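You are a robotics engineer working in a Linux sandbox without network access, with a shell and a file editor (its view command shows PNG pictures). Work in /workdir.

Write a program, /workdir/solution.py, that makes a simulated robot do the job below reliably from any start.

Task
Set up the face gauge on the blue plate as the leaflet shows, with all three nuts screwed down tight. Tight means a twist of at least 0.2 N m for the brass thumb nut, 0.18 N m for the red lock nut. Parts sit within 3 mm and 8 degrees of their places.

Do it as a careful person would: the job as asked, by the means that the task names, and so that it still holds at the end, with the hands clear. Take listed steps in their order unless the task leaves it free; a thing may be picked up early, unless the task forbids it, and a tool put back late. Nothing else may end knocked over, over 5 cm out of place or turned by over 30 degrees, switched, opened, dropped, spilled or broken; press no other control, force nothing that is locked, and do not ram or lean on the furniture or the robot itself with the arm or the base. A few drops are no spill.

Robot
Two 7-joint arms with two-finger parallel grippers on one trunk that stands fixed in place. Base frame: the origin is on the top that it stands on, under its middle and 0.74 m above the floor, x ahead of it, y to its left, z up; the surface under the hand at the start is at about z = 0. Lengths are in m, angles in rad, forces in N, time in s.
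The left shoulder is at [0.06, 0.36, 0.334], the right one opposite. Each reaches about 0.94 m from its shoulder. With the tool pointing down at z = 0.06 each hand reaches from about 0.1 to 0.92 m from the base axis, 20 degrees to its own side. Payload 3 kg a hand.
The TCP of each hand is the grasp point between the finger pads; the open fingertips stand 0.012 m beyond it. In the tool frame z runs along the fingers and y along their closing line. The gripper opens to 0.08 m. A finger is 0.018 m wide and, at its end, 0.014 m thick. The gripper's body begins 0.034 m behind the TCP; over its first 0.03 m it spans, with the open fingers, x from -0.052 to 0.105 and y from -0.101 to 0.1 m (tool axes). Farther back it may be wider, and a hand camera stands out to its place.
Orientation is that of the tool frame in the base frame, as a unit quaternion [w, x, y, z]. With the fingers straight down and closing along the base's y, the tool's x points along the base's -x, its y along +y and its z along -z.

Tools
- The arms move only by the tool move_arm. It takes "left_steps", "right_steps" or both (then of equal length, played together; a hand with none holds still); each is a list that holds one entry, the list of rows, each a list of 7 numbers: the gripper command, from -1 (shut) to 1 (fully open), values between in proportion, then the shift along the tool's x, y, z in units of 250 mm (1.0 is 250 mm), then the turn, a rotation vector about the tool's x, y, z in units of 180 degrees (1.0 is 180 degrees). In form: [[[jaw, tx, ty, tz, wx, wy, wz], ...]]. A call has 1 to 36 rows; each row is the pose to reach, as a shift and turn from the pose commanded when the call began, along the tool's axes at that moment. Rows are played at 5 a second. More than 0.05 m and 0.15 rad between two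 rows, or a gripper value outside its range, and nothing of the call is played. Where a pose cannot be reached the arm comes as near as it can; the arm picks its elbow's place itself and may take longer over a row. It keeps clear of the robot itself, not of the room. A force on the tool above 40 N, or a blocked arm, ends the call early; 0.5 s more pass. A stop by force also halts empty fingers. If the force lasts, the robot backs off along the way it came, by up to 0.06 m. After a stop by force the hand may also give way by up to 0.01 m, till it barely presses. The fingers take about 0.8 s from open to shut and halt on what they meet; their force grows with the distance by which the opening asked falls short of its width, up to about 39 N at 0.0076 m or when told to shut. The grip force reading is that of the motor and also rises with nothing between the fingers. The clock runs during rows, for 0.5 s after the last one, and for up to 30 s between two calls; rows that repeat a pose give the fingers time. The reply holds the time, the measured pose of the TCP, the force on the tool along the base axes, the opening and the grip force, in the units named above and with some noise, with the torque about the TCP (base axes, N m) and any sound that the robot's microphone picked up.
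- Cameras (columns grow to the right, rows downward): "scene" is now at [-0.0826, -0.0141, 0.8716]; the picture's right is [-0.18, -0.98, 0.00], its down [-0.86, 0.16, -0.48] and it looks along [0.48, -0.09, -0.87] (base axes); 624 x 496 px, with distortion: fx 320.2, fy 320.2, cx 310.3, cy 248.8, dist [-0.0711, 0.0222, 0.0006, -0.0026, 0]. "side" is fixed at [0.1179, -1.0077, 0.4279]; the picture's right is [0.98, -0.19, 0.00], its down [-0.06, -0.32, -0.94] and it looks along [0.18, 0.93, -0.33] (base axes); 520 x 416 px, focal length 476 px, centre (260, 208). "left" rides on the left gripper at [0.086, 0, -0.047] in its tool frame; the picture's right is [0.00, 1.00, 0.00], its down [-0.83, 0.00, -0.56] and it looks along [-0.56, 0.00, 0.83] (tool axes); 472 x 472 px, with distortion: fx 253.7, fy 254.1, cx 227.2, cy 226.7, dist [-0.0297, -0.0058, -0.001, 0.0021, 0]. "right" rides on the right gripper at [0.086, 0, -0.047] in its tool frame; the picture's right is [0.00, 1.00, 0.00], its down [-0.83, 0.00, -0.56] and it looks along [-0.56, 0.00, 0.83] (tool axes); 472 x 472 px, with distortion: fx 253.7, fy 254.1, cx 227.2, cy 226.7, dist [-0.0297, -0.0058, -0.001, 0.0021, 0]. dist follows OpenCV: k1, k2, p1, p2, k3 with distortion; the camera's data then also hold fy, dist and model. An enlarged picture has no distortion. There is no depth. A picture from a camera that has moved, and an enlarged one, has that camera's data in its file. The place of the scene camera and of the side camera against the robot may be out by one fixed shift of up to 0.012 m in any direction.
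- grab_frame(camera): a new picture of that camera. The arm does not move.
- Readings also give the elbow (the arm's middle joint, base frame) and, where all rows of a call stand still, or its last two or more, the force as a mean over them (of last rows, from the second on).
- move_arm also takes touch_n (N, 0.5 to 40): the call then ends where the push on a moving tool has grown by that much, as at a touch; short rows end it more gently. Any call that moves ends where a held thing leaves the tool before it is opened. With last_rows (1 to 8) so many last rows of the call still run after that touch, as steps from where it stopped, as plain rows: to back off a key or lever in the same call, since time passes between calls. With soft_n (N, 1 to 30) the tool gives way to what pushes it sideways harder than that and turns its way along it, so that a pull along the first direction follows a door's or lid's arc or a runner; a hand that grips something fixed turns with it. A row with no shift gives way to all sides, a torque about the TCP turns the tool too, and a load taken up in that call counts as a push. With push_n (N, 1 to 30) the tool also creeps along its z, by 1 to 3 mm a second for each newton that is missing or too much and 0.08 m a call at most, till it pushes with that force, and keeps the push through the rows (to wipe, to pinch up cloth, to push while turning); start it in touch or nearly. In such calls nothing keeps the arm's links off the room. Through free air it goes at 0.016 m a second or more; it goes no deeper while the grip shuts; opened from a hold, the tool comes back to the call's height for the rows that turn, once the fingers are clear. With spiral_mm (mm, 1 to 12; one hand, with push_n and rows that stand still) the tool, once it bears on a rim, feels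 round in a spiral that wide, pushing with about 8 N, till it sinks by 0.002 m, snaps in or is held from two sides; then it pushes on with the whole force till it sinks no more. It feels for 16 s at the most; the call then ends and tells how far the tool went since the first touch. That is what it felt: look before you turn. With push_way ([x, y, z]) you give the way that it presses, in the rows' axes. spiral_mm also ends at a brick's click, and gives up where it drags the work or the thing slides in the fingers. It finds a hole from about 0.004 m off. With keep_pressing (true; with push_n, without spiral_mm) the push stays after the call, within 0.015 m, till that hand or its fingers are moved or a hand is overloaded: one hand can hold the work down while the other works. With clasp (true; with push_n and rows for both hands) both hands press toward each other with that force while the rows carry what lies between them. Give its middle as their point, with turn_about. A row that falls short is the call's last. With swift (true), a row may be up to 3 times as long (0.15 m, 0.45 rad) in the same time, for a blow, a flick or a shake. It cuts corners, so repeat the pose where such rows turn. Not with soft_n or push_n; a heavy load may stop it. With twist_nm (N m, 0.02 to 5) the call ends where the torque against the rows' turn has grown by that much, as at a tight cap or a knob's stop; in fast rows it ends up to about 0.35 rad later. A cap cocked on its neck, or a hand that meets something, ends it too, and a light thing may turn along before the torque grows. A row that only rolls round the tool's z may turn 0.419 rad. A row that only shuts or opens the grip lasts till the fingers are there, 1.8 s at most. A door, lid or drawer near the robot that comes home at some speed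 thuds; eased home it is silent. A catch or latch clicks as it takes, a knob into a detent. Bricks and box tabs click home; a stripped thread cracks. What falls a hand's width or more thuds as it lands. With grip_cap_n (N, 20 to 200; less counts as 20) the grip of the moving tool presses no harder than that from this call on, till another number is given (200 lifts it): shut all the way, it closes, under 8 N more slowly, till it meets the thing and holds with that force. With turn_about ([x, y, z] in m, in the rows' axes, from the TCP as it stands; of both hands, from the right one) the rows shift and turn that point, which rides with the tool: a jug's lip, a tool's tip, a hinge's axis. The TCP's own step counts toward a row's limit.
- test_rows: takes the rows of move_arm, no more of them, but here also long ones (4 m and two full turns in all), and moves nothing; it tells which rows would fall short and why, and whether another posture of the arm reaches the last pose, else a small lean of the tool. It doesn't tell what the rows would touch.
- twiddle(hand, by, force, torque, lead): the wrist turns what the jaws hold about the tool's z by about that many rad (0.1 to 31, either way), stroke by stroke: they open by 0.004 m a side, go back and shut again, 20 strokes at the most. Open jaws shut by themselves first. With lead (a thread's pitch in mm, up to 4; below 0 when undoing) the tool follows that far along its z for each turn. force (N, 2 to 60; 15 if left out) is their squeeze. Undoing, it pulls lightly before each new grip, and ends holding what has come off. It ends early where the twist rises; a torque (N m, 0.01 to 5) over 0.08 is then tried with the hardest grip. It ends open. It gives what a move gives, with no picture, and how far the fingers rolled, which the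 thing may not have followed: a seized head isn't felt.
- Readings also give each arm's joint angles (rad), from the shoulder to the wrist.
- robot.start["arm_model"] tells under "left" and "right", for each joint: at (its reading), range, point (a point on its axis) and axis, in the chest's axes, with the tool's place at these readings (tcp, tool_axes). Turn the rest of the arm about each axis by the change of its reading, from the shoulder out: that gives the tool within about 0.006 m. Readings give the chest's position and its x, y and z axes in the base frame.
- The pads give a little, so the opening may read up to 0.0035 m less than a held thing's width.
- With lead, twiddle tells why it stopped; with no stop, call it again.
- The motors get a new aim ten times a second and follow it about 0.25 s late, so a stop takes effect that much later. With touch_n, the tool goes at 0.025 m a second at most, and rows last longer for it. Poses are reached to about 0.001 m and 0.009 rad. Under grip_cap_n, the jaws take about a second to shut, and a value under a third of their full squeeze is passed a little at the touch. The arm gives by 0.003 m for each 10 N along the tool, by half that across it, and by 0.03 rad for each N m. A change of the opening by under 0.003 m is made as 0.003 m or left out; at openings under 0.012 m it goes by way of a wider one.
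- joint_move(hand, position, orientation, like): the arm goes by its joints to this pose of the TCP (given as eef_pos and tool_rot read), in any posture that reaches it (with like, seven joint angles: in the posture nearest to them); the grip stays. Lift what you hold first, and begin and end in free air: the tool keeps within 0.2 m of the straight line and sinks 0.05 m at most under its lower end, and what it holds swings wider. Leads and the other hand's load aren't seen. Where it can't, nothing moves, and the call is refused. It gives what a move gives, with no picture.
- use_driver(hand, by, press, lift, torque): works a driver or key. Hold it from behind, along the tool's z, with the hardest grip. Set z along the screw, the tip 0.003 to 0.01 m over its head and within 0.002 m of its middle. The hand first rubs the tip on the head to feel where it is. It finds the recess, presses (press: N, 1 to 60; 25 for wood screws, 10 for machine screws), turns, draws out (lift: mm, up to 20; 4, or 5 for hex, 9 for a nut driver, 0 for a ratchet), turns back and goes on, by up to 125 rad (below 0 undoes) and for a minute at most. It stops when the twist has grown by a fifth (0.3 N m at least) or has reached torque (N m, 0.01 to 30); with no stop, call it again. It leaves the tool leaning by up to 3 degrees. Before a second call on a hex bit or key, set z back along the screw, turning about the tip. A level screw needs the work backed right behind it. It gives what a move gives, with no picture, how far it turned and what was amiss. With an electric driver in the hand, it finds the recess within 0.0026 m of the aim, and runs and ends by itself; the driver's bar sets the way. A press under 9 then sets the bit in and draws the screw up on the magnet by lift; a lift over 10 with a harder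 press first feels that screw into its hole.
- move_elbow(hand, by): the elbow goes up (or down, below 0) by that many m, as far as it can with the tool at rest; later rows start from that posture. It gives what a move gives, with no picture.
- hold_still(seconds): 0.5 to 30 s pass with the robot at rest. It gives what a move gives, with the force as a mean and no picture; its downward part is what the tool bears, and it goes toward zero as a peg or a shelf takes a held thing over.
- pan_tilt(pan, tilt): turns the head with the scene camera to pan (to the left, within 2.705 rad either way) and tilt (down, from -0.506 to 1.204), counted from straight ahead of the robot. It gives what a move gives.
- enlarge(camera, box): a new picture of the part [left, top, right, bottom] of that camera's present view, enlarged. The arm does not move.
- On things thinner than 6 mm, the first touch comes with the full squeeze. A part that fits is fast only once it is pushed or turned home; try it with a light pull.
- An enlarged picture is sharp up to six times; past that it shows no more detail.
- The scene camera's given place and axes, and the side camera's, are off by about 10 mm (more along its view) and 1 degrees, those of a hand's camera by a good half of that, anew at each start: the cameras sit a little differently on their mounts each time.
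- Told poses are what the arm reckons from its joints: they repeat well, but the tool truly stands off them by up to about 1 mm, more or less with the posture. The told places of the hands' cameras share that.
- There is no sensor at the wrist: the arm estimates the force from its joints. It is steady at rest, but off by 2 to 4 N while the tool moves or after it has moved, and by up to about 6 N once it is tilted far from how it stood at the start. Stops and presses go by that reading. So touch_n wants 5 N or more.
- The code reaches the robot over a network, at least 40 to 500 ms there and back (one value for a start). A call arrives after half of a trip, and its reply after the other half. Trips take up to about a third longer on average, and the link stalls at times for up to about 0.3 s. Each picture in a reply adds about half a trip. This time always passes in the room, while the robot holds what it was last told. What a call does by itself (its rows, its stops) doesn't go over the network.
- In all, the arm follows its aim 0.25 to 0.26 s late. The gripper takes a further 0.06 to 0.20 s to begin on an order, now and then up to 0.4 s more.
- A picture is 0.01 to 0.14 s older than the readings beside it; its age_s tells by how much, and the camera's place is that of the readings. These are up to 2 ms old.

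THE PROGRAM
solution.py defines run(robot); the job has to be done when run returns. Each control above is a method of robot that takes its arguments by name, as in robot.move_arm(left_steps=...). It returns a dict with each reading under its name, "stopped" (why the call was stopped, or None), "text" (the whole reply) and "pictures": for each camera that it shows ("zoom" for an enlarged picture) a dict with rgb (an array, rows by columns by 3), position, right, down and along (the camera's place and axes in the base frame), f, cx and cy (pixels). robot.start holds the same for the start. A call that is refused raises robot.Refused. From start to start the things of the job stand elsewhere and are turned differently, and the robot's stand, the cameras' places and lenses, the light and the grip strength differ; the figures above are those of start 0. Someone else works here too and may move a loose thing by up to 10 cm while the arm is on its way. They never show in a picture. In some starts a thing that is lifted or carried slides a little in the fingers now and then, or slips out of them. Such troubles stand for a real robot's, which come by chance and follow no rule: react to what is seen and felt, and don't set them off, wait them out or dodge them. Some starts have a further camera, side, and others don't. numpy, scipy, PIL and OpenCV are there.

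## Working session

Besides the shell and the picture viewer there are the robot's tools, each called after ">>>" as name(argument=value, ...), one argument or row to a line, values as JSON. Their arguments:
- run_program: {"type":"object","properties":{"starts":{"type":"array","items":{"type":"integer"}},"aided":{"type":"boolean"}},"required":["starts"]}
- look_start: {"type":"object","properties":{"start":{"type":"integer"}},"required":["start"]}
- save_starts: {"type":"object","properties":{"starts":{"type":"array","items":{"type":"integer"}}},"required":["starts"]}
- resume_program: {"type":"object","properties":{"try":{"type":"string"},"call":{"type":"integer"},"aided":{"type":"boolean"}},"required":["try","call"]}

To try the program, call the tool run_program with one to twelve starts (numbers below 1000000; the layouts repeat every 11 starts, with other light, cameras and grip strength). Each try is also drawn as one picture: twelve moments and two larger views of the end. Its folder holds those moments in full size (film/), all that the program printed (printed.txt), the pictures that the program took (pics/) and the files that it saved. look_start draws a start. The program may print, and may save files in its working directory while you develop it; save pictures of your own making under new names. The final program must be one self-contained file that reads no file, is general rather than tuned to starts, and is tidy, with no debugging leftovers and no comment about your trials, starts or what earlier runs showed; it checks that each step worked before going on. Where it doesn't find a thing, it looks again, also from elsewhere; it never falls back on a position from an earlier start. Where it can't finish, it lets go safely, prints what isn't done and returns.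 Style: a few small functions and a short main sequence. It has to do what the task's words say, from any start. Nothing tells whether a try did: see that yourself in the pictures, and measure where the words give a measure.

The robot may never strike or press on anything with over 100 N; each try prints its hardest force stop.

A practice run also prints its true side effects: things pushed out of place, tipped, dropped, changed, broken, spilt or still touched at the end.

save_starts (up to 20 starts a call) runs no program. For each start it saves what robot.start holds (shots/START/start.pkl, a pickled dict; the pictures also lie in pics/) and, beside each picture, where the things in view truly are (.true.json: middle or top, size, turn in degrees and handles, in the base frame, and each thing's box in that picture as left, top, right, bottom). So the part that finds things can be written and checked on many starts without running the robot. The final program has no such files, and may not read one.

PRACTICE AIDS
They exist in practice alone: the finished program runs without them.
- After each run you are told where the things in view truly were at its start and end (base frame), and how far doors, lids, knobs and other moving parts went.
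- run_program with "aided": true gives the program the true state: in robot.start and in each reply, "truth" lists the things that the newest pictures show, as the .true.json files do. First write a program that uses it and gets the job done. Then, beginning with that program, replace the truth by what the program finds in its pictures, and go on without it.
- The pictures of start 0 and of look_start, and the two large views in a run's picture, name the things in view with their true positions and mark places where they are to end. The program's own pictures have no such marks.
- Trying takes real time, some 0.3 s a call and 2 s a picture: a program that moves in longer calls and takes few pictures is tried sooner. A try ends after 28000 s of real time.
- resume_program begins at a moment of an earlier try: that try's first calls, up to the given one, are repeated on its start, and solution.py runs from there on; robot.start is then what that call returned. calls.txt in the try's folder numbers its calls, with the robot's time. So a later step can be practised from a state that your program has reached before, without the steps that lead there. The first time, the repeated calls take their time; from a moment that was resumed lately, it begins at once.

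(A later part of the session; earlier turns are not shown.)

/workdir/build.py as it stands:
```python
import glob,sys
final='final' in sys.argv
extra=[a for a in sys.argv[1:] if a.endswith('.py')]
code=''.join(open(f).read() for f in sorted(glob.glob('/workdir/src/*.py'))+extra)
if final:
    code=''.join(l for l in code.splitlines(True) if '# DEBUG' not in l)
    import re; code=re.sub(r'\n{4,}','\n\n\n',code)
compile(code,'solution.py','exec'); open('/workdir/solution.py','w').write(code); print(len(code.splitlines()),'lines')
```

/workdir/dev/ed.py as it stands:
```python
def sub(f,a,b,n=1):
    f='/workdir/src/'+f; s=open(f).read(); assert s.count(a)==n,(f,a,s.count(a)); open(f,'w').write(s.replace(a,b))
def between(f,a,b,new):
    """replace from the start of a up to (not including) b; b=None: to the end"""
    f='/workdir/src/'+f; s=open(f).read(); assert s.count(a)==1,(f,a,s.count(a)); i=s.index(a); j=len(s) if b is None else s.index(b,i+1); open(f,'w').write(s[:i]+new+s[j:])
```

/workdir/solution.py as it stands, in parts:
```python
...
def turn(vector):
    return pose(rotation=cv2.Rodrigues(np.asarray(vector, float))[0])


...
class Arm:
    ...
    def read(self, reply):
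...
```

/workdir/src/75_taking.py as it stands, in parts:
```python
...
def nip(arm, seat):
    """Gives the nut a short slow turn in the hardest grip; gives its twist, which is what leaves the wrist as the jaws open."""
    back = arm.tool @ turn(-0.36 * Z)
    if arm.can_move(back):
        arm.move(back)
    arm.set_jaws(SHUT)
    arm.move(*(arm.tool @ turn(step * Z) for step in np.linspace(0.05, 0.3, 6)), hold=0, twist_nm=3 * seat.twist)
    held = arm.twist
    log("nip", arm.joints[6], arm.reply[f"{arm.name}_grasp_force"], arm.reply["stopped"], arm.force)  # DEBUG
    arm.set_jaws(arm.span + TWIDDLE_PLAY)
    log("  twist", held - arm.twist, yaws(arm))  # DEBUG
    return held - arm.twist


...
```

```bash
cd /workdir; cut -c1-200 runs/040_start6007/log.txt; cat /tmp/m1.txt | cut -c1-400
```

```text
[  85|  2] twiddle [0.295, 0.0401, 0.0796] [0.9, -0.5, 0.7] -3.428 0.04 ['fingers rolled: 19.897', 'strokes: 7']
[ 173|  2] twiddle [0.2954, 0.0401, 0.0798] [1.1, 0.8, 0.8] -3.367 0.0389 ['fingers rolled: 15.708', 'strokes: 6']
[ 266|  2] twiddle [0.2952, 0.0411, 0.0777] [2.1, 1.4, 0.4] -3.351 0.0392 ['fingers rolled: 15.708', 'strokes: 6']
[ 275|  2] nip -3.288 27.5 None [2.1, 0.4, 0.5]
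[ 278|  2]   twist 0.26 [('str', -90.0), ('str', 90.0), ('squ', -88.0), ('bra', 4.0), ('bra', 122.0), ('red', -117.0)]
[ 285|  2] nip -3.234 27.1 None [2.4, 1.2, 0.1]
[ 288|  2]   twist 0.0498 [('str', -90.0), ('str', 90.0), ('squ', -88.0), ('bra', 4.0), ('bra', 122.0), ('red', -117.0)]
[ 294|  2] nip -3.185 26.9 None [0.9, 0.6, 0.2]
[ 297|  2]   twist -0.0098 [('str', -90.0), ('str', 90.0), ('squ', -88.0), ('bra', 4.0), ('bra', 122.0), ('red', -117.0)]
[ 305|  2] nip -3.124 27.0 None [2.7, -0.9, -0.2]
[ 308|  2]   twist 0.0098 [('str', -90.0), ('str', 90.0), ('squ', -88.0), ('bra', 3.0), ('bra', 122.0), ('red', -117.0)]
[ 316|  2] nip -3.07 26.8 None [1.7, 0.5, 1.5]
[ 319|  2]   twist 0.0401 [('str', -90.0), ('str', 90.0), ('squ', -88.0), ('bra', 3.0), ('bra', 122.0), ('red', -117.0)]
[ 329|  2] nip -3.016 27.0 None [2.1, 0.2, 0.6]
[ 332|  2]   twist 0.0991 [('str', -90.0), ('str', 90.0), ('squ', -88.0), ('bra', 2.0), ('bra', 122.0), ('red', -117.0)]
[ 341|  2] nip -2.964 27.5 None [1.8, 0.5, -0.9]
[ 344|  2]   twist 0.1896 [('str', -90.0), ('str', 90.0), ('squ', -88.0), ('bra', 2.0), ('bra', 122.0), ('red', -117.0)]
[ 352|  2] nip -2.908 27.2 None [0.3, 0.7, 1.6]
[ 355|  2]   twist 0.2299 [('str', -90.0), ('str', 90.0), ('squ', -88.0), ('bra', 1.0), ('bra', 122.0), ('red', -117.0)]
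[ 355|  2] RESULT 0.26
[ 362|  2] nip -2.85 26.7 None [1.7, 0.3, -0.3]
[ 365|  2]   twist 0.24 [('str', -90.0), ('str', 90.0), ('squ', -88.0), ('bra', 1.0), ('bra', 122.0), ('red', -117.0)]
[ 371|  2] nip -2.803 27.0 None [2.3, 1.8, -0.3]
[ 374|  2]   twist 0.0596 [('str', -90.0), ('str', 90.0), ('squ', -88.0), ('bra', 1.0), ('bra', 122.0), ('red', -117.0)]
[ 381|  2] nip -2.747 27.5 None [0.5, -0.1, 0.1]
[ 384|  2]   twist 0.0401 [('str', -90.0), ('str', 90.0), ('squ', -88.0), ('bra', 1.0), ('bra', 122.0), ('red', -117.0)]
[ 391|  2] nip -2.704 26.8 None [-1.7, -0.1, -0.4]
[ 393|  2]   twist 0.0706 [('str', -90.0), ('str', 90.0), ('squ', -88.0), ('bra', 1.0), ('bra', 122.0), ('red', -117.0)]
[ 401|  2] nip -2.651 26.9 None [1.1, -2.7, 0.5]
[ 403|  2]   twist 0.0997 [('str', -90.0), ('str', 90.0), ('squ', -88.0), ('bra', 0.0), ('bra', 122.0), ('red', -117.0)]
[ 411|  2] nip -2.594 26.9 None [-0.3, 0.2, 0.3]
[ 414|  2]   twist 0.1798 [('str', -90.0), ('str', 90.0), ('squ', -88.0), ('bra', 0.0), ('bra', 122.0), ('red', -117.0)]
L6 s41 OK 63 s [2, 12, 11, 2, 9, 26] {'move': 88, 'joint': 34, 'head': 1} 
    [] 
    ['laid red nut [ 0.19  -0.12   0.008] 0.2 *1']
L8 s41 OK 105 s [2, 11, 9, 2, 70, 11] {'move': 88, 'joint': 47, 'head': 1} 
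    [] 
    ['short left [ 0.295 -0.01   0.127] *1', 'laid dial [0.34  0.42  0.015] 0.2 *1']
```

```bash
cd /workdir && cat > /tmp/e.py <<'EOF'
exec(open('/workdir/dev/ed.py').read())
sub('75_taking.py','back = arm.tool @ turn(-0.36 * Z)','back = arm.tool @ turn(-0.45 * Z)')
sub('75_taking.py','np.linspace(0.05, 0.3, 6)','np.linspace(0.05, 0.4, 8)')
sub('75_taking.py','''    """Gives the nut a short slow turn in the hardest grip; gives its twist, which is what leaves the wrist as the jaws open."""
''','''    """Turns the nut slowly in the hardest grip; gives its twist, which is what leaves the wrist as the jaws open.

    The fingers slip more easily at some places of the knurl than at others, so each nip ends a little short of the last."""
''')
EOF
python /tmp/e.py; export OMP_NUM_THREADS=1; python build.py final && python dev/lint.py; cp solution.py dev/bak/solution_run041.py; cp -r src dev/bak/src_run041; grep -n "def twiddle" -A75 solution.py; tail -18 solution.py
```

```text
2302 lines
unused top []
attrs never read set()
longest [(27, 'pick'), (26, 'hand_over'), (23, 'get_bearings'), (23, 'bench_picture'), (22, 'solve_joints'), (22, 'install'), (21, 'shortest_chain'), (21, 'screw_down')]
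widest [147, 146, 144, 144, 143, 142, 141, 140]
['    red, green, blue = np.moveaxis(np.log(cv2.GaussianBlur(rgb.astype(np.float32), (0, 0), 1.0) + 8), -1, 0)']
1995:def twiddle(arm, seat, by):
1996-    """Turns the nut between the jaws by so many radians at most; tells whether it ended early, as the nut resisted."""
1997-    arm.read(arm.robot.twiddle(hand=arm.name, by=by, force=15, torque=1.1 * seat.twist, lead=math.copysign(seat.lead, by)))
1998-    arm.jaws = arm.span + TWIDDLE_PLAY
1999-    return bool(arm.reply["stopped"])
2000-
2001-
2002-def nip(arm, seat):
2003-    """Turns the nut slowly in the hardest grip; gives its twist, which is what leaves the wrist as the jaws open.
2004-
2005-    The fingers slip more easily at some places of the knurl than at others, so each nip ends a little short of the last."""
2006-    back = arm.tool @ turn(-0.45 * Z)
2007-    if arm.can_move(back):
2008-        arm.move(back)
2009-    arm.set_jaws(SHUT)
2010-    arm.move(*(arm.tool @ turn(step * Z) for step in np.linspace(0.05, 0.4, 8)), hold=0, twist_nm=3 * seat.twist)
2011-    held = arm.twist
2012-    arm.set_jaws(arm.span + TWIDDLE_PLAY)
2013-    return held - arm.twist
2014-
2015-
2016-def run_down(arm, seat, goal):
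2017-    """Turns the nut down with the fingers level with it, and nips it to half again its twist if the grip allows; gives the twist."""
2018-    level, twist = arm.tool[2, 3], 0.0
2019-    for _ in range(5):
2020-        resists = twiddle(arm, seat, 31)
2021-        level = max(goal[2, 3], level - arm.reply["fingers rolled"] / (2 * math.pi) * seat.lead * MM)
2022-        arm.slide((level - arm.tool[2, 3]) * Z)
2023-        for _ in range(8):
2024-            if (resists or level == goal[2, 3]) and twist < 1.5 * seat.twist:
2025-                twist = max(twist, nip(arm, seat))
2026-        if twist > seat.twist:
2027-            break
2028-    return twist
2029-
2030-
2031-def screw_down(bench, arm, seat, goal):
2032-    """Sets the held nut on its thread and screws it down; gives the twist that it bore at the foot of the thread."""
2033-    if lower(arm, goal, seat.depth + 0.004, 6) > seat.depth - 2 * MM:
2034-        feel_in(arm, goal)
2035-    thing, grip, twist, jammed = arm.load, held_grip(arm), 0.0, False
2036-    thing.pose, thing.in_hand, arm.load = arm.tool @ thing.in_hand, None, None
2037-    for attempt in range(3):
2038-        if attempt and not close_in(arm, thing.pose @ shift(*-grip.tool[:2, 3]) @ grip.tool):
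2039-            continue
2040-        if jammed:
2041-            twiddle(arm, seat, -2 * math.pi)
2042-        twist = run_down(arm, seat, goal)
2043-        thing.pose = thing.kind.nearest(thing.pose, arm.tool @ inverse(grip.tool))
2044-        let_go(arm, TWIDDLE_PLAY)
2045-        height = height_in_seat(bench, arm, thing, seat)
2046-        if height is None and twist < seat.twist:
2047-            raise Lost(thing, goal[:3, 3], f"the {thing.kind.name} is not on its thread")
2048-        jammed = (height or 0) > 4 * MM
2049-        if twist > seat.twist and not jammed:
2050-            break
2051-    return 0.0 if jammed else twist
2052-
2053-
2054-def insert(bench, arm, seat, hold):
2055-    """Puts the held part in its seat, and makes sure by touch and by eye that it is home."""
2056-    thing = arm.load
2057-    thing.tries += 1
2058-    approach(bench, hold)
2059-    arm.move(shift(z=seat.depth + 0.018) @ hold.tool, touch_n=12)
2060-    place = sight_seat(bench, arm, seat)
2061-    measure_load(arm)
2062-    goal = thing.kind.nearest(place, arm.tool @ thing.in_hand) @ inverse(thing.in_hand)
2063-    if np.greater(gap(goal, hold.tool), (4 * MM, 0.06)).any():
2064-        return
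2065-    if seat.lead:
2066-        seat.borne = screw_down(bench, arm, seat, goal)
2067-        return seat.fill(thing, seat_pose(bench, seat))
2068-    press_home(arm, seat, goal)
2069-    leave(arm, hold.play)
2070-    height = height_in_seat(bench, arm, thing, seat)
            return
        except (Trouble, bench.robot.Refused) as error:
            print(error)


def run(robot):
    bench = Bench(robot)
    seats = [seat for step in leaflet_steps() for seat in step]
    try:
        get_bearings(bench)
        for seat in seats:
            install(bench, seat)
    except (Trouble, robot.Refused) as error:
        print(error)
    clear_away(bench)
    undone = [f"a {seat.kind.name} is not {'tight' if seat.thing else 'fitted'}" for seat in seats if seat.borne < seat.twist or not seat.thing]
    print("Twist of the nuts in N m:", ", ".join(f"{seat.borne:.2f}" for seat in seats if seat.lead))
    print("Not done: " + "; ".join(undone) if undone else "The face gauge is set up and its three nuts are tight.")
```

```bash
cd /workdir && cmp solution.py dev/bak/solution_run041.py && echo same && wc -l solution.py && python dev/lint.py; ls; ls runs 2>/dev/null | tail -5
```

```text
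same
2302 solution.py
unused top []
attrs never read set()
longest [(27, 'pick'), (26, 'hand_over'), (23, 'get_bearings'), (23, 'bench_picture'), (22, 'solve_joints'), (22, 'install'), (21, 'shortest_chain'), (21, 'screw_down')]
widest [147, 146, 144, 144, 143, 142, 141, 140]
['    red, green, blue = np.moveaxis(np.log(cv2.GaussianBlur(rgb.astype(np.float32), (0, 0), 1.0) + 8), -1, 0)']
__pycache__
build.py
dev
pics
runs
shots
solution.py
src
start0
view
037_start6015
037_start6016
038_start6007
039_start6007
040_start6007
```

>>> run_program(
  starts=[7007,7008,7009,7010,7011,7012,7013,7014,7015,7016,7017],
)

```text
start 7007: the program ran to its end; ended at 2046 s after 808 calls; force stops 0; side effects: none; picture: runs/041_start7007/film.png
truly, at the start (base frame, m): rest button middle [0.146, 0.073, 0.012], turned 83.0 degrees; rest button middle [0.204, -0.111, 0.012], turned -16.0 degrees; rest button middle [0.353, 0.062, 0.006], turned 91.0 degrees; centring pilot middle [0.308, 0.009, 0.019], turned 44.0 degrees; green-banded ring middle [0.447, -0.402, 0.008], turned -4.0 degrees; riser sleeve middle [0.289, -0.276, 0.014], turned -121.0 degrees; strap clamp middle [0.138, -0.066, 0.006], turned -81.0 degrees; riser sleeve middle [0.382, -0.468, 0.014], turned -30.0 degrees; strap clamp middle [0.474, -0.173, 0.006], turned -56.0 degrees; square column middle [0.307, 0.102, 0.056], turned -91.0 degrees; dial gauge middle [0.462, -0.019, 0.015], turned -128.0 degrees; brass thumb nut middle [0.321, -0.401, 0.008], turned 93.0 degrees; brass thumb nut middle [0.174, -0.157, 0.008], turned 173.0 degrees; red lock nut middle [0.416, -0.319, 0.008], turned -51.0 degrees; leaflet middle [0.628, -0.205, 0.133], turned -90.0 degrees; dial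 stand middle [0.425, 0.09, 0.025], turned -90.0 degrees
truly, at the end (base frame, m): rest button middle [0.285, -0.093, 0.022], turned -126.0 degrees; rest button middle [0.314, -0.11, 0.022], turned 19.0 degrees; rest button middle [0.285, -0.127, 0.022], turned -26.0 degrees; centring pilot middle [0.295, -0.11, 0.032], turned -30.0 degrees; green-banded ring middle [0.295, -0.11, 0.042], turned 57.0 degrees; riser sleeve middle [0.295, -0.06, 0.036], turned -107.0 degrees; strap clamp middle [0.294, -0.06, 0.055], turned 87.0 degrees; riser sleeve middle [0.295, -0.16, 0.036], turned 59.0 degrees; strap clamp middle [0.295, -0.159, 0.055], turned -91.0 degrees; square column middle [0.372, -0.11, 0.056], turned -92.0 degrees; dial gauge middle [0.345, -0.109, 0.096], turned -92.0 degrees; brass thumb nut middle [0.295, -0.16, 0.068], turned -3.0 degrees; brass thumb nut middle [0.295, -0.06, 0.068], turned -120.0 degrees; red lock nut middle [0.372, -0.11, 0.101], turned -64.0 degrees
button: the fingers did not close on the button
clamp: the clamp is not in the fingers
column: the column has slid in the fingers
Twist of the nuts in N m: 0.30, 0.28, 0.24
The face gauge is set up and its three nuts are tight.

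start 7008: the program ran to its end; ended at 1599 s after 669 calls; force stops 0; side effects: none; picture: runs/041_start7008/film.png
truly, at the start (base frame, m): rest button middle [0.135, 0.172, 0.012], turned 163.0 degrees; rest button middle [0.457, 0.045, 0.012], turned -16.0 degrees; rest button middle [0.412, 0.122, 0.012], turned -98.0 degrees; centring pilot middle [0.426, 0.324, 0.025], turned -140.0 degrees; green-banded ring middle [0.132, -0.081, 0.008], turned 12.0 degrees; riser sleeve middle [0.398, -0.341, 0.014], turned -44.0 degrees; strap clamp middle [0.116, 0.083, 0.006], turned 141.0 degrees; riser sleeve middle [0.212, -0.268, 0.014], turned 145.0 degrees; strap clamp middle [0.373, -0.239, 0.006], turned 159.0 degrees; square column middle [0.269, 0.181, 0.056], turned -88.0 degrees; dial gauge middle [0.449, -0.063, 0.015], turned 174.0 degrees; brass thumb nut middle [0.2, -0.056, 0.008], turned 37.0 degrees; brass thumb nut middle [0.366, -0.419, 0.008], turned 122.0 degrees; red lock nut middle [0.191, -0.199, 0.008], turned -117.0 degrees; leaflet middle [0.628, -0.076, 0.133], turned -91.0 degrees; dial stand middle [0.425, 0.19, 0.025], turned -90.0 degrees
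truly, at the end (base frame, m): rest button middle [0.286, -0.027, 0.022], turned 147.0 degrees; rest button middle [0.315, -0.01, 0.022], turned -89.0 degrees; rest button middle [0.285, 0.007, 0.022], turned -173.0 degrees; centring pilot middle [0.295, -0.01, 0.032], turned -140.0 degrees; green-banded ring middle [0.295, -0.01, 0.042], turned 42.0 degrees; riser sleeve middle [0.295, -0.06, 0.036], turned -46.0 degrees; strap clamp middle [0.295, -0.06, 0.055], turned -91.0 degrees; riser sleeve middle [0.295, 0.04, 0.036], turned 159.0 degrees; strap clamp middle [0.295, 0.04, 0.055], turned 88.0 degrees; square column middle [0.372, -0.01, 0.056], turned -92.0 degrees; dial gauge middle [0.345, -0.009, 0.096], turned -92.0 degrees; brass thumb nut middle [0.295, 0.04, 0.068], turned -1.0 degrees; brass thumb nut middle [0.295, -0.06, 0.068], turned 159.0 degrees; red lock nut middle [0.372, -0.01, 0.101], turned 80.0 degrees
Twist of the nuts in N m: 0.20, 0.20, 0.40
The face gauge is set up and its three nuts are tight.

start 7009: the program ran to its end; ended at 1381 s after 577 calls; force stops 0; side effects: none; picture: runs/041_start7009/film.png
truly, at the start (base frame, m): rest button middle [0.249, 0.206, 0.012], turned 35.0 degrees; rest button middle [0.441, 0.183, 0.012], turned 104.0 degrees; rest button middle [0.16, 0.258, 0.012], turned 139.0 degrees; centring pilot middle [0.393, 0.405, 0.025], turned 50.0 degrees; green-banded ring middle [0.275, -0.127, 0.008], turned -81.0 degrees; riser sleeve middle [0.14, 0.12, 0.014], turned -130.0 degrees; strap clamp middle [0.347, -0.255, 0.006], turned 36.0 degrees; riser sleeve middle [0.059, -0.189, 0.014], turned 32.0 degrees; strap clamp middle [0.457, 0.017, 0.006], turned 89.0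 degrees; square column middle [0.331, 0.302, 0.056], turned -90.0 degrees; dial gauge middle [0.192, 0.296, 0.015], turned 90.0 degrees; brass thumb nut middle [0.211, 0.1, 0.008], turned 23.0 degrees; brass thumb nut middle [0.143, 0.062, 0.008], turned -138.0 degrees; red lock nut middle [0.178, -0.04, 0.008], turned -156.0 degrees; leaflet middle [0.616, 0.118, 0.133], turned -87.0 degrees; dial stand middle [0.425, 0.29, 0.025], turned -90.0 degrees
truly, at the end (base frame, m): rest button middle [0.315, 0.09, 0.022], turned -11.0 degrees; rest button middle [0.285, 0.107, 0.022], turned -86.0 degrees; rest button middle [0.285, 0.073, 0.022], turned -114.0 degrees; centring pilot middle [0.295, 0.09, 0.032], turned 6.0 degrees; green-banded ring middle [0.295, 0.091, 0.042], turned -63.0 degrees; riser sleeve middle [0.295, 0.14, 0.036], turned -165.0 degrees; strap clamp middle [0.295, 0.14, 0.055], turned 90.0 degrees; riser sleeve middle [0.295, 0.04, 0.036], turned 62.0 degrees; strap clamp middle [0.295, 0.041, 0.055], turned -91.0 degrees; square column middle [0.372, 0.09, 0.056], turned -92.0 degrees; dial gauge middle [0.345, 0.091, 0.096], turned -91.0 degrees; brass thumb nut middle [0.295, 0.14, 0.068], turned 56.0 degrees; brass thumb nut middle [0.295, 0.04, 0.068], turned 90.0 degrees; red lock nut middle [0.372, 0.09, 0.101], turned -166.0 degrees
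Twist of the nuts in N m: 0.32, 0.37, 0.47
The face gauge is set up and its three nuts are tight.

start 7010: the program ran to its end; ended at 1777 s after 702 calls; force stops 0; side effects: none; picture: runs/041_start7010/film.png
truly, at the start (base frame, m): rest button middle [0.128, 0.251, 0.012], turned -125.0 degrees; rest button middle [0.175, 0.032, 0.006], turned 90.0 degrees; rest button middle [0.398, -0.041, 0.012], turned -115.0 degrees; centring pilot middle [0.147, 0.086, 0.012], turned 90.0 degrees; green-banded ring middle [0.181, -0.348, 0.008], turned -165.0 degrees; riser sleeve middle [0.118, 0.119, 0.014], turned 168.0 degrees; strap clamp middle [0.231, -0.138, 0.006], turned 116.0 degrees; riser sleeve middle [0.14, -0.061, 0.014], turned 137.0 degrees; strap clamp middle [0.106, 0.021, 0.006], turned 146.0 degrees; square column middle [0.259, 0.277, 0.056], turned -84.0 degrees; dial gauge middle [0.344, 0.018, 0.042], turned 131.0 degrees; brass thumb nut middle [0.343, -0.113, 0.008], turned -173.0 degrees; brass thumb nut middle [0.194, -0.221, 0.008], turned 96.0 degrees; red lock nut middle [0.068, -0.187, 0.008], turned -3.0 degrees; leaflet middle [0.556, -0.109, 0.133], turned -97.0 degrees; dial stand middle [0.375, 0.24, 0.025], turned -90.0 degrees
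truly, at the end (base frame, m): rest button middle [0.235, 0.057, 0.022], turned 116.0 degrees; rest button middle [0.235, 0.023, 0.022], turned 131.0 degrees; rest button middle [0.264, 0.04, 0.022], turned -143.0 degrees; centring pilot middle [0.245, 0.04, 0.032], turned 159.0 degrees; green-banded ring middle [0.245, 0.04, 0.042], turned 89.0 degrees; riser sleeve middle [0.245, 0.09, 0.036], turned 126.0 degrees; strap clamp middle [0.245, -0.009, 0.055], turned -92.0 degrees; riser sleeve middle [0.245, -0.01, 0.036], turned -160.0 degrees; strap clamp middle [0.245, 0.089, 0.055], turned 88.0 degrees; square column middle [0.322, 0.04, 0.056], turned -92.0 degrees; dial gauge middle [0.295, 0.041, 0.096], turned -91.0 degrees; brass thumb nut middle [0.245, 0.09, 0.068], turned 161.0 degrees; brass thumb nut middle [0.245, -0.01, 0.068], turned 130.0 degrees; red lock nut middle [0.322, 0.04, 0.101], turned -21.0 degrees
Twist of the nuts in N m: 0.35, 0.35, 0.29
The face gauge is set up and its three nuts are tight.

start 7011: the program ran to its end; ended at 1591 s after 685 calls; force stops 0; side effects: none; picture: runs/041_start7011/film.png
truly, at the start (base frame, m): rest button middle [0.2, 0.225, 0.012], turned -22.0 degrees; rest button middle [0.34, 0.109, 0.006], turned 180.0 degrees; rest button middle [0.224, -0.027, 0.012], turned 124.0 degrees; centring pilot middle [0.464, 0.08, 0.025], turned 108.0 degrees; green-banded ring middle [0.291, -0.201, 0.008], turned 56.0 degrees; riser sleeve middle [0.184, -0.266, 0.014], turned 94.0 degrees; strap clamp middle [0.383, -0.187, 0.006], turned -71.0 degrees; riser sleeve middle [0.266, -0.114, 0.014], turned 135.0 degrees; strap clamp middle [0.228, -0.319, 0.006], turned 92.0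 degrees; square column middle [0.331, 0.203, 0.056], turned -92.0 degrees; dial gauge middle [0.469, -0.098, 0.015], turned 162.0 degrees; brass thumb nut middle [0.17, -0.024, 0.008], turned -26.0 degrees; brass thumb nut middle [0.073, -0.143, 0.008], turned 78.0 degrees; red lock nut middle [0.187, -0.087, 0.008], turned 54.0 degrees; leaflet middle [0.62, -0.123, 0.133], turned -89.0 degrees; dial stand middle [0.425, 0.19, 0.025], turned -90.0 degrees
truly, at the end (base frame, m): rest button middle [0.285, 0.007, 0.022], turned 98.0 degrees; rest button middle [0.285, -0.027, 0.022], turned 87.0 degrees; rest button middle [0.315, -0.01, 0.022], turned 168.0 degrees; centring pilot middle [0.295, -0.01, 0.032], turned 92.0 degrees; green-banded ring middle [0.295, -0.01, 0.042], turned 66.0 degrees; riser sleeve middle [0.295, -0.06, 0.036], turned 151.0 degrees; strap clamp middle [0.294, 0.039, 0.055], turned 88.0 degrees; riser sleeve middle [0.295, 0.04, 0.036], turned 148.0 degrees; strap clamp middle [0.295, -0.059, 0.055], turned -92.0 degrees; square column middle [0.372, -0.01, 0.056], turned -91.0 degrees; dial gauge middle [0.344, -0.009, 0.096], turned -91.0 degrees; brass thumb nut middle [0.295, 0.04, 0.068], turned -20.0 degrees; brass thumb nut middle [0.295, -0.06, 0.068], turned 132.0 degrees; red lock nut middle [0.371, -0.01, 0.102], turned 100.0 degrees
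Twist of the nuts in N m: 0.30, 0.32, 0.31
The face gauge is set up and its three nuts are tight.

start 7012: the program ran to its end; ended at 1616 s after 632 calls; force stops 0; side effects: none; picture: runs/041_start7012/film.png
truly, at the start (base frame, m): rest button middle [0.214, 0.1, 0.012], turned -4.0 degrees; rest button middle [0.346, 0.297, 0.012], turned 121.0 degrees; rest button middle [0.477, 0.212, 0.012], turned 95.0 degrees; centring pilot middle [0.089, 0.002, 0.025], turned 29.0 degrees; green-banded ring middle [0.434, -0.452, 0.008], turned 149.0 degrees; riser sleeve middle [0.425, -0.118, 0.014], turned -43.0 degrees; strap clamp middle [0.154, -0.019, 0.006], turned -12.0 degrees; riser sleeve middle [0.201, -0.167, 0.014], turned 101.0 degrees; strap clamp middle [0.298, -0.317, 0.006], turned -19.0 degrees; square column middle [0.319, 0.166, 0.056], turned -89.0 degrees; dial gauge middle [0.441, -0.036, 0.031], turned 84.0 degrees; brass thumb nut middle [0.351, -0.24, 0.008], turned -90.0 degrees; brass thumb nut middle [0.275, -0.407, 0.008], turned 63.0 degrees; red lock nut middle [0.085, -0.227, 0.008], turned 119.0 degrees; leaflet middle [0.609, -0.117, 0.133], turned -91.0 degrees; dial stand middle [0.425, 0.14, 0.025], turned -90.0 degrees
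truly, at the end (base frame, m): rest button middle [0.314, -0.06, 0.022], turned -96.0 degrees; rest button middle [0.285, -0.077, 0.022], turned 149.0 degrees; rest button middle [0.285, -0.043, 0.022], turned 36.0 degrees; centring pilot middle [0.295, -0.06, 0.032], turned -16.0 degrees; green-banded ring middle [0.295, -0.06, 0.042], turned -151.0 degrees; riser sleeve middle [0.295, -0.01, 0.036], turned -15.0 degrees; strap clamp middle [0.295, -0.011, 0.055], turned 87.0 degrees; riser sleeve middle [0.295, -0.11, 0.036], turned 114.0 degrees; strap clamp middle [0.295, -0.109, 0.055], turned -92.0 degrees; square column middle [0.372, -0.06, 0.056], turned -92.0 degrees; dial gauge middle [0.345, -0.059, 0.096], turned -91.0 degrees; brass thumb nut middle [0.295, -0.01, 0.068], turned 81.0 degrees; brass thumb nut middle [0.295, -0.11, 0.068], turned 130.0 degrees; red lock nut middle [0.372, -0.06, 0.101], turned 158.0 degrees
Twist of the nuts in N m: 0.28, 0.27, 0.27
The face gauge is set up and its three nuts are tight.

start 7013: the program ran to its end; ended at 1563 s after 683 calls; force stops 0; side effects: none; picture: runs/041_start7013/film.png
truly, at the start (base frame, m): rest button middle [0.429, 0.164, 0.012], turned 51.0 degrees; rest button middle [0.534, 0.27, 0.012], turned -166.0 degrees; rest button middle [0.337, 0.193, 0.012], turned 161.0 degrees; centring pilot middle [0.399, 0.388, 0.025], turned 131.0 degrees; green-banded ring middle [0.143, 0.154, 0.008], turned -141.0 degrees; riser sleeve middle [0.236, -0.045, 0.014], turned -118.0 degrees; strap clamp middle [0.175, -0.257, 0.006], turned -43.0 degrees; riser sleeve middle [0.435, -0.237, 0.014], turned 150.0 degrees; strap clamp middle [0.356, -0.225, 0.006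], turned 124.0 degrees; square column middle [0.277, 0.286, 0.056], turned -86.0 degrees; dial gauge middle [0.352, -0.021, 0.042], turned 44.0 degrees; brass thumb nut middle [0.167, 0.018, 0.008], turned 53.0 degrees; brass thumb nut middle [0.267, -0.094, 0.008], turned 164.0 degrees; red lock nut middle [0.088, -0.071, 0.008], turned -132.0 degrees; leaflet middle [0.595, -0.062, 0.133], turned -87.0 degrees; dial stand middle [0.425, 0.29, 0.025], turned -90.0 degrees
truly, at the end (base frame, m): rest button middle [0.285, 0.107, 0.022], turned -113.0 degrees; rest button middle [0.285, 0.073, 0.022], turned 88.0 degrees; rest button middle [0.315, 0.09, 0.022], turned -46.0 degrees; centring pilot middle [0.295, 0.09, 0.032], turned 85.0 degrees; green-banded ring middle [0.295, 0.09, 0.042], turned 169.0 degrees; riser sleeve middle [0.295, 0.14, 0.036], turned -104.0 degrees; strap clamp middle [0.295, 0.04, 0.055], turned -91.0 degrees; riser sleeve middle [0.295, 0.04, 0.036], turned -169.0 degrees; strap clamp middle [0.295, 0.14, 0.055], turned 88.0 degrees; square column middle [0.372, 0.09, 0.056], turned -92.0 degrees; dial gauge middle [0.345, 0.091, 0.096], turned -91.0 degrees; brass thumb nut middle [0.295, 0.14, 0.068], turned 29.0 degrees; brass thumb nut middle [0.295, 0.04, 0.068], turned 125.0 degrees; red lock nut middle [0.372, 0.09, 0.101], turned 34.0 degrees
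ring: the fingers did not close on the ring
clamp: the clamp has slid in the fingers
clamp: the clamp is not in the fingers
Twist of the nuts in N m: 0.34, 0.34, 0.28
The face gauge is set up and its three nuts are tight.

start 7014: the program ran to its end; ended at 1621 s after 676 calls; force stops 0; side effects: none; picture: runs/041_start7014/film.png
truly, at the start (base frame, m): rest button middle [0.119, 0.032, 0.012], turned 35.0 degrees; rest button middle [0.377, 0.331, 0.012], turned -175.0 degrees; rest button middle [0.446, 0.054, 0.012], turned 112.0 degrees; centring pilot middle [0.079, 0.195, 0.025], turned 142.0 degrees; green-banded ring middle [-0.024, -0.18, 0.008], turned 2.0 degrees; riser sleeve middle [0.391, 0.037, 0.014], turned 166.0 degrees; strap clamp middle [0.251, -0.235, 0.006], turned -118.0 degrees; riser sleeve middle [0.302, -0.093, 0.014], turned 108.0 degrees; strap clamp middle [0.159, -0.164, 0.006], turned 119.0 degrees; square column middle [0.265, 0.255, 0.056], turned -90.0 degrees; dial gauge middle [0.345, 0.157, 0.015], turned 59.0 degrees; brass thumb nut middle [0.356, -0.119, 0.008], turned 31.0 degrees; brass thumb nut middle [0.309, -0.232, 0.008], turned -139.0 degrees; red lock nut middle [0.357, -0.172, 0.008], turned -57.0 degrees; leaflet middle [0.583, 0.01, 0.133], turned -90.0 degrees; dial stand middle [0.375, 0.24, 0.025], turned -90.0 degrees
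truly, at the end (base frame, m): rest button middle [0.264, 0.04, 0.022], turned -64.0 degrees; rest button middle [0.235, 0.023, 0.022], turned 65.0 degrees; rest button middle [0.235, 0.057, 0.022], turned -23.0 degrees; centring pilot middle [0.245, 0.04, 0.032], turned 23.0 degrees; green-banded ring middle [0.245, 0.04, 0.042], turned -132.0 degrees; riser sleeve middle [0.245, 0.09, 0.036], turned -179.0 degrees; strap clamp middle [0.245, -0.01, 0.055], turned -92.0 degrees; riser sleeve middle [0.245, -0.01, 0.036], turned 121.0 degrees; strap clamp middle [0.245, 0.089, 0.055], turned 89.0 degrees; square column middle [0.322, 0.04, 0.056], turned -92.0 degrees; dial gauge middle [0.295, 0.041, 0.096], turned -92.0 degrees; brass thumb nut middle [0.245, 0.09, 0.068], turned 46.0 degrees; brass thumb nut middle [0.245, -0.01, 0.068], turned -117.0 degrees; red lock nut middle [0.322, 0.04, 0.101], turned -54.0 degrees
pilot: the fingers did not close on the pilot
ring: the right arm found no way
Twist of the nuts in N m: 0.23, 0.34, 0.31
The face gauge is set up and its three nuts are tight.

start 7015: the program ran to its end; ended at 1619 s after 643 calls; force stops 0; side effects: none; picture: runs/041_start7015/film.png
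truly, at the start (base frame, m): rest button middle [0.142, -0.058, 0.012], turned -39.0 degrees; rest button middle [0.164, 0.028, 0.012], turned -24.0 degrees; rest button middle [0.448, 0.073, 0.012], turned 107.0 degrees; centring pilot middle [0.407, 0.051, 0.025], turned 67.0 degrees; green-banded ring middle [0.457, -0.031, 0.008], turned -117.0 degrees; riser sleeve middle [0.181, -0.013, 0.014], turned -68.0 degrees; strap clamp middle [0.192, -0.13, 0.006], turned -27.0 degrees; riser sleeve middle [0.331, -0.207, 0.014], turned 22.0 degrees; strap clamp middle [0.245, -0.233, 0.006], turned -117.0 degrees; square column middle [0.315, 0.17, 0.056], turned -101.0 degrees; dial gauge middle [0.095, 0.05, 0.015], turned 77.0 degrees; brass thumb nut middle [0.356, -0.253, 0.008], turned -167.0 degrees; brass thumb nut middle [0.349, -0.337, 0.008], turned -149.0 degrees; red lock nut middle [0.419, -0.208, 0.008], turned -27.0 degrees; leaflet middle [0.625, -0.203, 0.133], turned -87.0 degrees; dial stand middle [0.425, 0.14, 0.025], turned -90.0 degrees
truly, at the end (base frame, m): rest button middle [0.314, -0.06, 0.022], turned -26.0 degrees; rest button middle [0.285, -0.043, 0.022], turned -83.0 degrees; rest button middle [0.285, -0.077, 0.022], turned -28.0 degrees; centring pilot middle [0.295, -0.06, 0.032], turned 53.0 degrees; green-banded ring middle [0.295, -0.059, 0.042], turned -131.0 degrees; riser sleeve middle [0.295, -0.01, 0.036], turned -85.0 degrees; strap clamp middle [0.295, -0.011, 0.055], turned 87.0 degrees; riser sleeve middle [0.295, -0.11, 0.036], turned 22.0 degrees; strap clamp middle [0.295, -0.109, 0.055], turned -92.0 degrees; square column middle [0.372, -0.06, 0.056], turned -92.0 degrees; dial gauge middle [0.345,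 -0.059, 0.096], turned -91.0 degrees; brass thumb nut middle [0.295, -0.01, 0.068], turned 1.0 degrees; brass thumb nut middle [0.295, -0.11, 0.068], turned -54.0 degrees; red lock nut middle [0.372, -0.06, 0.101], turned -78.0 degrees
dial: the dial is not in the fingers
Twist of the nuts in N m: 0.32, 0.33, 0.29
The face gauge is set up and its three nuts are tight.

start 7016: the program ran to its end; ended at 1473 s after 649 calls; force stops 0; side effects: none; picture: runs/041_start7016/film.png
truly, at the start (base frame, m): rest button middle [0.072, 0.202, 0.012], turned -175.0 degrees; rest button middle [0.373, 0.006, 0.012], turned -28.0 degrees; centring pilot middle [0.123, 0.196, 0.025], turned -16.0 degrees; green-banded ring middle [0.22, -0.36, 0.008], turned 138.0 degrees; riser sleeve middle [0.393, -0.129, 0.014], turned 150.0 degrees; strap clamp middle [0.261, -0.135, 0.006], turned 128.0 degrees; riser sleeve middle [0.323, -0.255, 0.014], turned -164.0 degrees; strap clamp middle [0.121, 0.091, 0.006], turned -140.0 degrees; square column middle [0.277, 0.242, 0.056], turned -85.0 degrees; dial gauge middle [0.324, 0.4, 0.015], turned -11.0 degrees; brass thumb nut middle [0.189, -0.246, 0.008], turned 174.0 degrees; brass thumb nut middle [0.054, -0.201, 0.008], turned 171.0 degrees; red lock nut middle [0.417, -0.178, 0.008], turned 16.0 degrees; leaflet middle [0.554, -0.098, 0.133], turned -89.0 degrees; dial stand middle [0.375, 0.24, 0.025], turned -90.0 degrees; pin rack middle [0.251, 0.255, 0.011], turned -85.0 degrees
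truly, at the end (base frame, m): rest button middle [0.235, 0.023, 0.022], turned -59.0 degrees; rest button middle [0.235, 0.057, 0.022], turned 121.0 degrees; centring pilot middle [0.245, 0.04, 0.032], turned -32.0 degrees; green-banded ring middle [0.245, 0.04, 0.042], turned 47.0 degrees; riser sleeve middle [0.245, 0.09, 0.036], turned 178.0 degrees; strap clamp middle [0.245, -0.008, 0.055], turned -91.0 degrees; riser sleeve middle [0.245, -0.01, 0.036], turned -157.0 degrees; strap clamp middle [0.245, 0.089, 0.055], turned 89.0 degrees; square column middle [0.322, 0.04, 0.056], turned -92.0 degrees; dial gauge middle [0.295, 0.041, 0.096], turned -91.0 degrees; brass thumb nut middle [0.245, 0.09, 0.068], turned -117.0 degrees; brass thumb nut middle [0.245, -0.01, 0.068], turned 180.0 degrees; red lock nut middle [0.322, 0.04, 0.101], turned -56.0 degrees
Twist of the nuts in N m: 0.25, 0.22, 0.26
The face gauge is set up and its three nuts are tight.

start 7017: the program ran to its end; ended at 1526 s after 674 calls; force stops 0; side effects: none; picture: runs/041_start7017/film.png
truly, at the start (base frame, m): rest button middle [0.506, 0.297, 0.012], turned -49.0 degrees; rest button middle [0.162, 0.204, 0.012], turned 112.0 degrees; rest button middle [0.484, -0.012, 0.012], turned -146.0 degrees; centring pilot middle [0.221, -0.048, 0.025], turned 146.0 degrees; green-banded ring middle [0.279, -0.166, 0.008], turned -37.0 degrees; riser sleeve middle [0.163, -0.038, 0.014], turned -172.0 degrees; strap clamp middle [0.192, 0.073, 0.006], turned 98.0 degrees; riser sleeve middle [0.369, -0.315, 0.014], turned -35.0 degrees; strap clamp middle [0.464, -0.1, 0.006], turned -26.0 degrees; square column middle [0.322, 0.22, 0.056], turned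 -83.0 degrees; dial gauge middle [0.328, -0.175, 0.015], turned 8.0 degrees; brass thumb nut middle [0.377, -0.457, 0.008], turned 137.0 degrees; brass thumb nut middle [0.078, -0.215, 0.008], turned -57.0 degrees; red lock nut middle [0.413, -0.196, 0.008], turned 17.0 degrees; leaflet middle [0.62, -0.082, 0.133], turned -91.0 degrees; dial stand middle [0.425, 0.19, 0.025], turned -90.0 degrees
truly, at the end (base frame, m): rest button middle [0.285, -0.027, 0.022], turned -166.0 degrees; rest button middle [0.285, 0.007, 0.022], turned -104.0 degrees; rest button middle [0.315, -0.01, 0.022], turned -104.0 degrees; centring pilot middle [0.295, -0.01, 0.032], turned 161.0 degrees; green-banded ring middle [0.295, -0.01, 0.042], turned -30.0 degrees; riser sleeve middle [0.295, 0.04, 0.036], turned 165.0 degrees; strap clamp middle [0.295, 0.039, 0.055], turned 89.0 degrees; riser sleeve middle [0.296, -0.06, 0.036], turned -29.0 degrees; strap clamp middle [0.295, -0.06, 0.055], turned -91.0 degrees; square column middle [0.372, -0.01, 0.056], turned -92.0 degrees; dial gauge middle [0.345, -0.009, 0.096], turned -91.0 degrees; brass thumb nut middle [0.295, 0.04, 0.068], turned 155.0 degrees; brass thumb nut middle [0.295, -0.06, 0.068], turned -57.0 degrees; red lock nut middle [0.372, -0.01, 0.101], turned 3.0 degrees
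brass nut: the brass nut is not where it was seen
Twist of the nuts in N m: 0.30, 0.24, 0.28
The face gauge is set up and its three nuts are tight.
```

```bash
cd /workdir && ls runs/041_start7008 runs/041_start7008/film && cat runs/041_start7008/printed.txt && grep -n -i "twiddle" runs/041_start7008/calls.txt | head -40; cat src/75_taking.py | sed -n '/^def twiddle/,$p'
```

```text
runs/041_start7008:
calls.txt
film
film.png
pics
printed.txt
solution.py

runs/041_start7008/film:
00_0s.png
01_33s.png
02_96s.png
03_148s.png
04_206s.png
05_330s.png
06_453s.png
07_741s.png
08_894s.png
09_1079s.png
10_1330s.png
11_1599s.png
Twist of the nuts in N m: 0.20, 0.20, 0.40
The face gauge is set up and its three nuts are tight.
373:373 741.1 s twiddle
375:375 803.9 s twiddle
377:377 829.7 s twiddle
455:455 1016.4 s twiddle
457:457 1078.7 s twiddle
459:459 1115.4 s twiddle
611:611 1439.0 s twiddle
613:613 1501.6 s twiddle
615:615 1527.4 s twiddle
def twiddle(arm, seat, by):
    """Turns the nut between the jaws by so many radians at most; tells whether it ended early, as the nut resisted."""
    arm.read(arm.robot.twiddle(hand=arm.name, by=by, force=15, torque=1.1 * seat.twist, lead=math.copysign(seat.lead, by)))
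    arm.jaws = arm.span + TWIDDLE_PLAY
    log("twiddle", arm.tool[:3, 3], arm.force, arm.joints[6], arm.width, brief(arm.reply))  # DEBUG
    return bool(arm.reply["stopped"])


def nip(arm, seat):
    """Turns the nut slowly in the hardest grip; gives its twist, which is what leaves the wrist as the jaws open.

    The fingers slip more easily at some places of the knurl than at others, so each nip ends a little short of the last."""
    back = arm.tool @ turn(-0.45 * Z)
    if arm.can_move(back):
        arm.move(back)
    arm.set_jaws(SHUT)
    arm.move(*(arm.tool @ turn(step * Z) for step in np.linspace(0.05, 0.4, 8)), hold=0, twist_nm=3 * seat.twist)
    held = arm.twist
    log("nip", arm.joints[6], arm.reply[f"{arm.name}_grasp_force"], arm.reply["stopped"], arm.force)  # DEBUG
    arm.set_jaws(arm.span + TWIDDLE_PLAY)
    log("  twist", held - arm.twist, yaws(arm))  # DEBUG
    return held - arm.twist


def run_down(arm, seat, goal):
    """Turns the nut down with the fingers level with it, and nips it to half again its twist if the grip allows; gives the twist."""
    level, twist = arm.tool[2, 3], 0.0
    for _ in range(5):
        resists = twiddle(arm, seat, 31)
        level = max(goal[2, 3], level - arm.reply["fingers rolled"] / (2 * math.pi) * seat.lead * MM)
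        arm.slide((level - arm.tool[2, 3]) * Z)
        for _ in range(8):
            if (resists or level == goal[2, 3]) and twist < 1.5 * seat.twist:
                twist = max(twist, nip(arm, seat))
        if twist > seat.twist:
            break
    return twist


def screw_down(bench, arm, seat, goal):
    """Sets the held nut on its thread and screws it down; gives the twist that it bore at the foot of the thread."""
    if lower(arm, goal, seat.depth + 0.004, 6) > seat.depth - 2 * MM:
        feel_in(arm, goal)
    thing, grip, twist, jammed = arm.load, held_grip(arm), 0.0, False
    thing.pose, thing.in_hand, arm.load = arm.tool @ thing.in_hand, None, None
    for attempt in range(3):
        if attempt and not close_in(arm, thing.pose @ shift(*-grip.tool[:2, 3]) @ grip.tool):
            continue
        if jammed:
            twiddle(arm, seat, -2 * math.pi)
        twist = run_down(arm, seat, goal)
        thing.pose = thing.kind.nearest(thing.pose, arm.tool @ inverse(grip.tool))
        let_go(arm, TWIDDLE_PLAY)
        height = height_in_seat(bench, arm, thing, seat)
        if height is None and twist < seat.twist:
            raise Lost(thing, goal[:3, 3], f"the {thing.kind.name} is not on its thread")
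        jammed = (height or 0) > 4 * MM
        if twist > seat.twist and not jammed:
            break
    return 0.0 if jammed else twist


def insert(bench, arm, seat, hold):
    """Puts the held part in its seat, and makes sure by touch and by eye that it is home."""
    thing = arm.load
    thing.tries += 1
    approach(bench, hold)
    arm.move(shift(z=seat.depth + 0.018) @ hold.tool, touch_n=12)
    place = sight_seat(bench, arm, seat)
    measure_load(arm)
    goal = thing.kind.nearest(place, arm.tool @ thing.in_hand) @ inverse(thing.in_hand)
    if np.greater(gap(goal, hold.tool), (4 * MM, 0.06)).any():
        return
    if seat.lead:
        seat.borne = screw_down(bench, arm, seat, goal)
        return seat.fill(thing, seat_pose(bench, seat))
    press_home(arm, seat, goal)
    leave(arm, hold.play)
    height = height_in_seat(bench, arm, thing, seat)
    if height is None:
        raise Lost(thing, place[:3, 3], f"the {thing.kind.name} does not show in its seat")
    if height < 4 * MM:
        seat.fill(thing, seat_pose(bench, seat))


def put_down(bench, arm):
    """Lays the held thing on a free spot of the table."""
    thing = arm.load
    measure_load(arm)
    holds = (spare_station(bench, thing, spot).hold(arm, held_grip(arm)) for spot in spare_spots(bench, thing, arm, arm.tool[:3, 3]))
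    hold = next(filter(None, holds), None)
    if hold is None:
        bench.barred.clear()
        raise Trouble(f"there is no room to lay the {thing.kind.name} down")
    approach(bench, hold)
    lower(arm, hold.tool, 0.012, 8)
    leave(arm, 10 * MM)
    thing.pose, thing.examined, thing.shifts = hold.tool @ inverse(hold.grip.tool), False, thing.shifts + 1
    thing.pose[2, 3] -= thing.corners()[:, 2].min()


def plan_take(bench, giver, target):
    """The grip with which the other hand can take the held thing over and bring it to the target, or None."""
    give = held_grip(giver)
    best = two_handed(bench, giver.load.kind, [(0.0, give)], lambda _: [Hold(0.0, giver, give)], target)
    return best and best[2]


def hand_over(bench, giver, take):
    """Passes the held thing to the other hand."""
    thing, taker = giver.load, bench.other(giver)
    thing.tries += 1
    log("hand over", describe(held_grip(giver)), describe(take))  # DEBUG
    bench.park(taker)
    if not any(travel(giver, bench.obstacles(giver), joints) for _, _, joints in meetings(bench, giver, held_grip(giver), take)[:4]):
        raise Trouble("the hands found no place to meet")
    measure_load(giver)
    shallower = (take._replace(tool=take.tool @ shift(z=-back * MM)) for back in (0, 0.7, 1.4, 2.1))
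    T, take = giver.tool @ thing.in_hand, next((grip for grip in shallower if crowding(held_grip(giver), grip) < np.inf), None)
    posture = take and bench.obstacles(taker).posture(taker, T @ take.tool @ shift(z=-LOOK_BACK), T @ take.tool, hands=False)
    if not posture:
        raise Trouble("the other hand cannot come to the part")
    taker.set_jaws(take.width + 8 * MM)
    bench.go(taker, posture[1])
    view, covers = taker.look(apply(T, thing.shape.corners), border=0.012), [(fingers(round(giver.width, 4)), giver.tool)]
    view = view.reduced(6000 / view.scale(T[:3, 3]))
    seen = fit([view], thing.shape, T, NEARLY * [1, 1, 2, 3, 3, 1.5], (16, 12, 9, 7, 5, 4, 3, 2), covers)
    log("offered", view.number, support([view], thing.shape, seen, covers), (change(T, seen) / [MM, MM, MM, DEG, DEG, DEG]).round(2))  # DEBUG
    thing.pose = thing.kind.nearest(seen, T) if support([view], thing.shape, seen, covers) > 0.3 else T
    giver.read(taker.reply)
    if not close_in(taker, thing.pose @ take.tool):
        raise Trouble("the other hand did not get to the part")
    close_on(taker, thing, take)
    giver.read(taker.reply)
    let_go(giver, 5 * MM)
    bench.park(giver)
```

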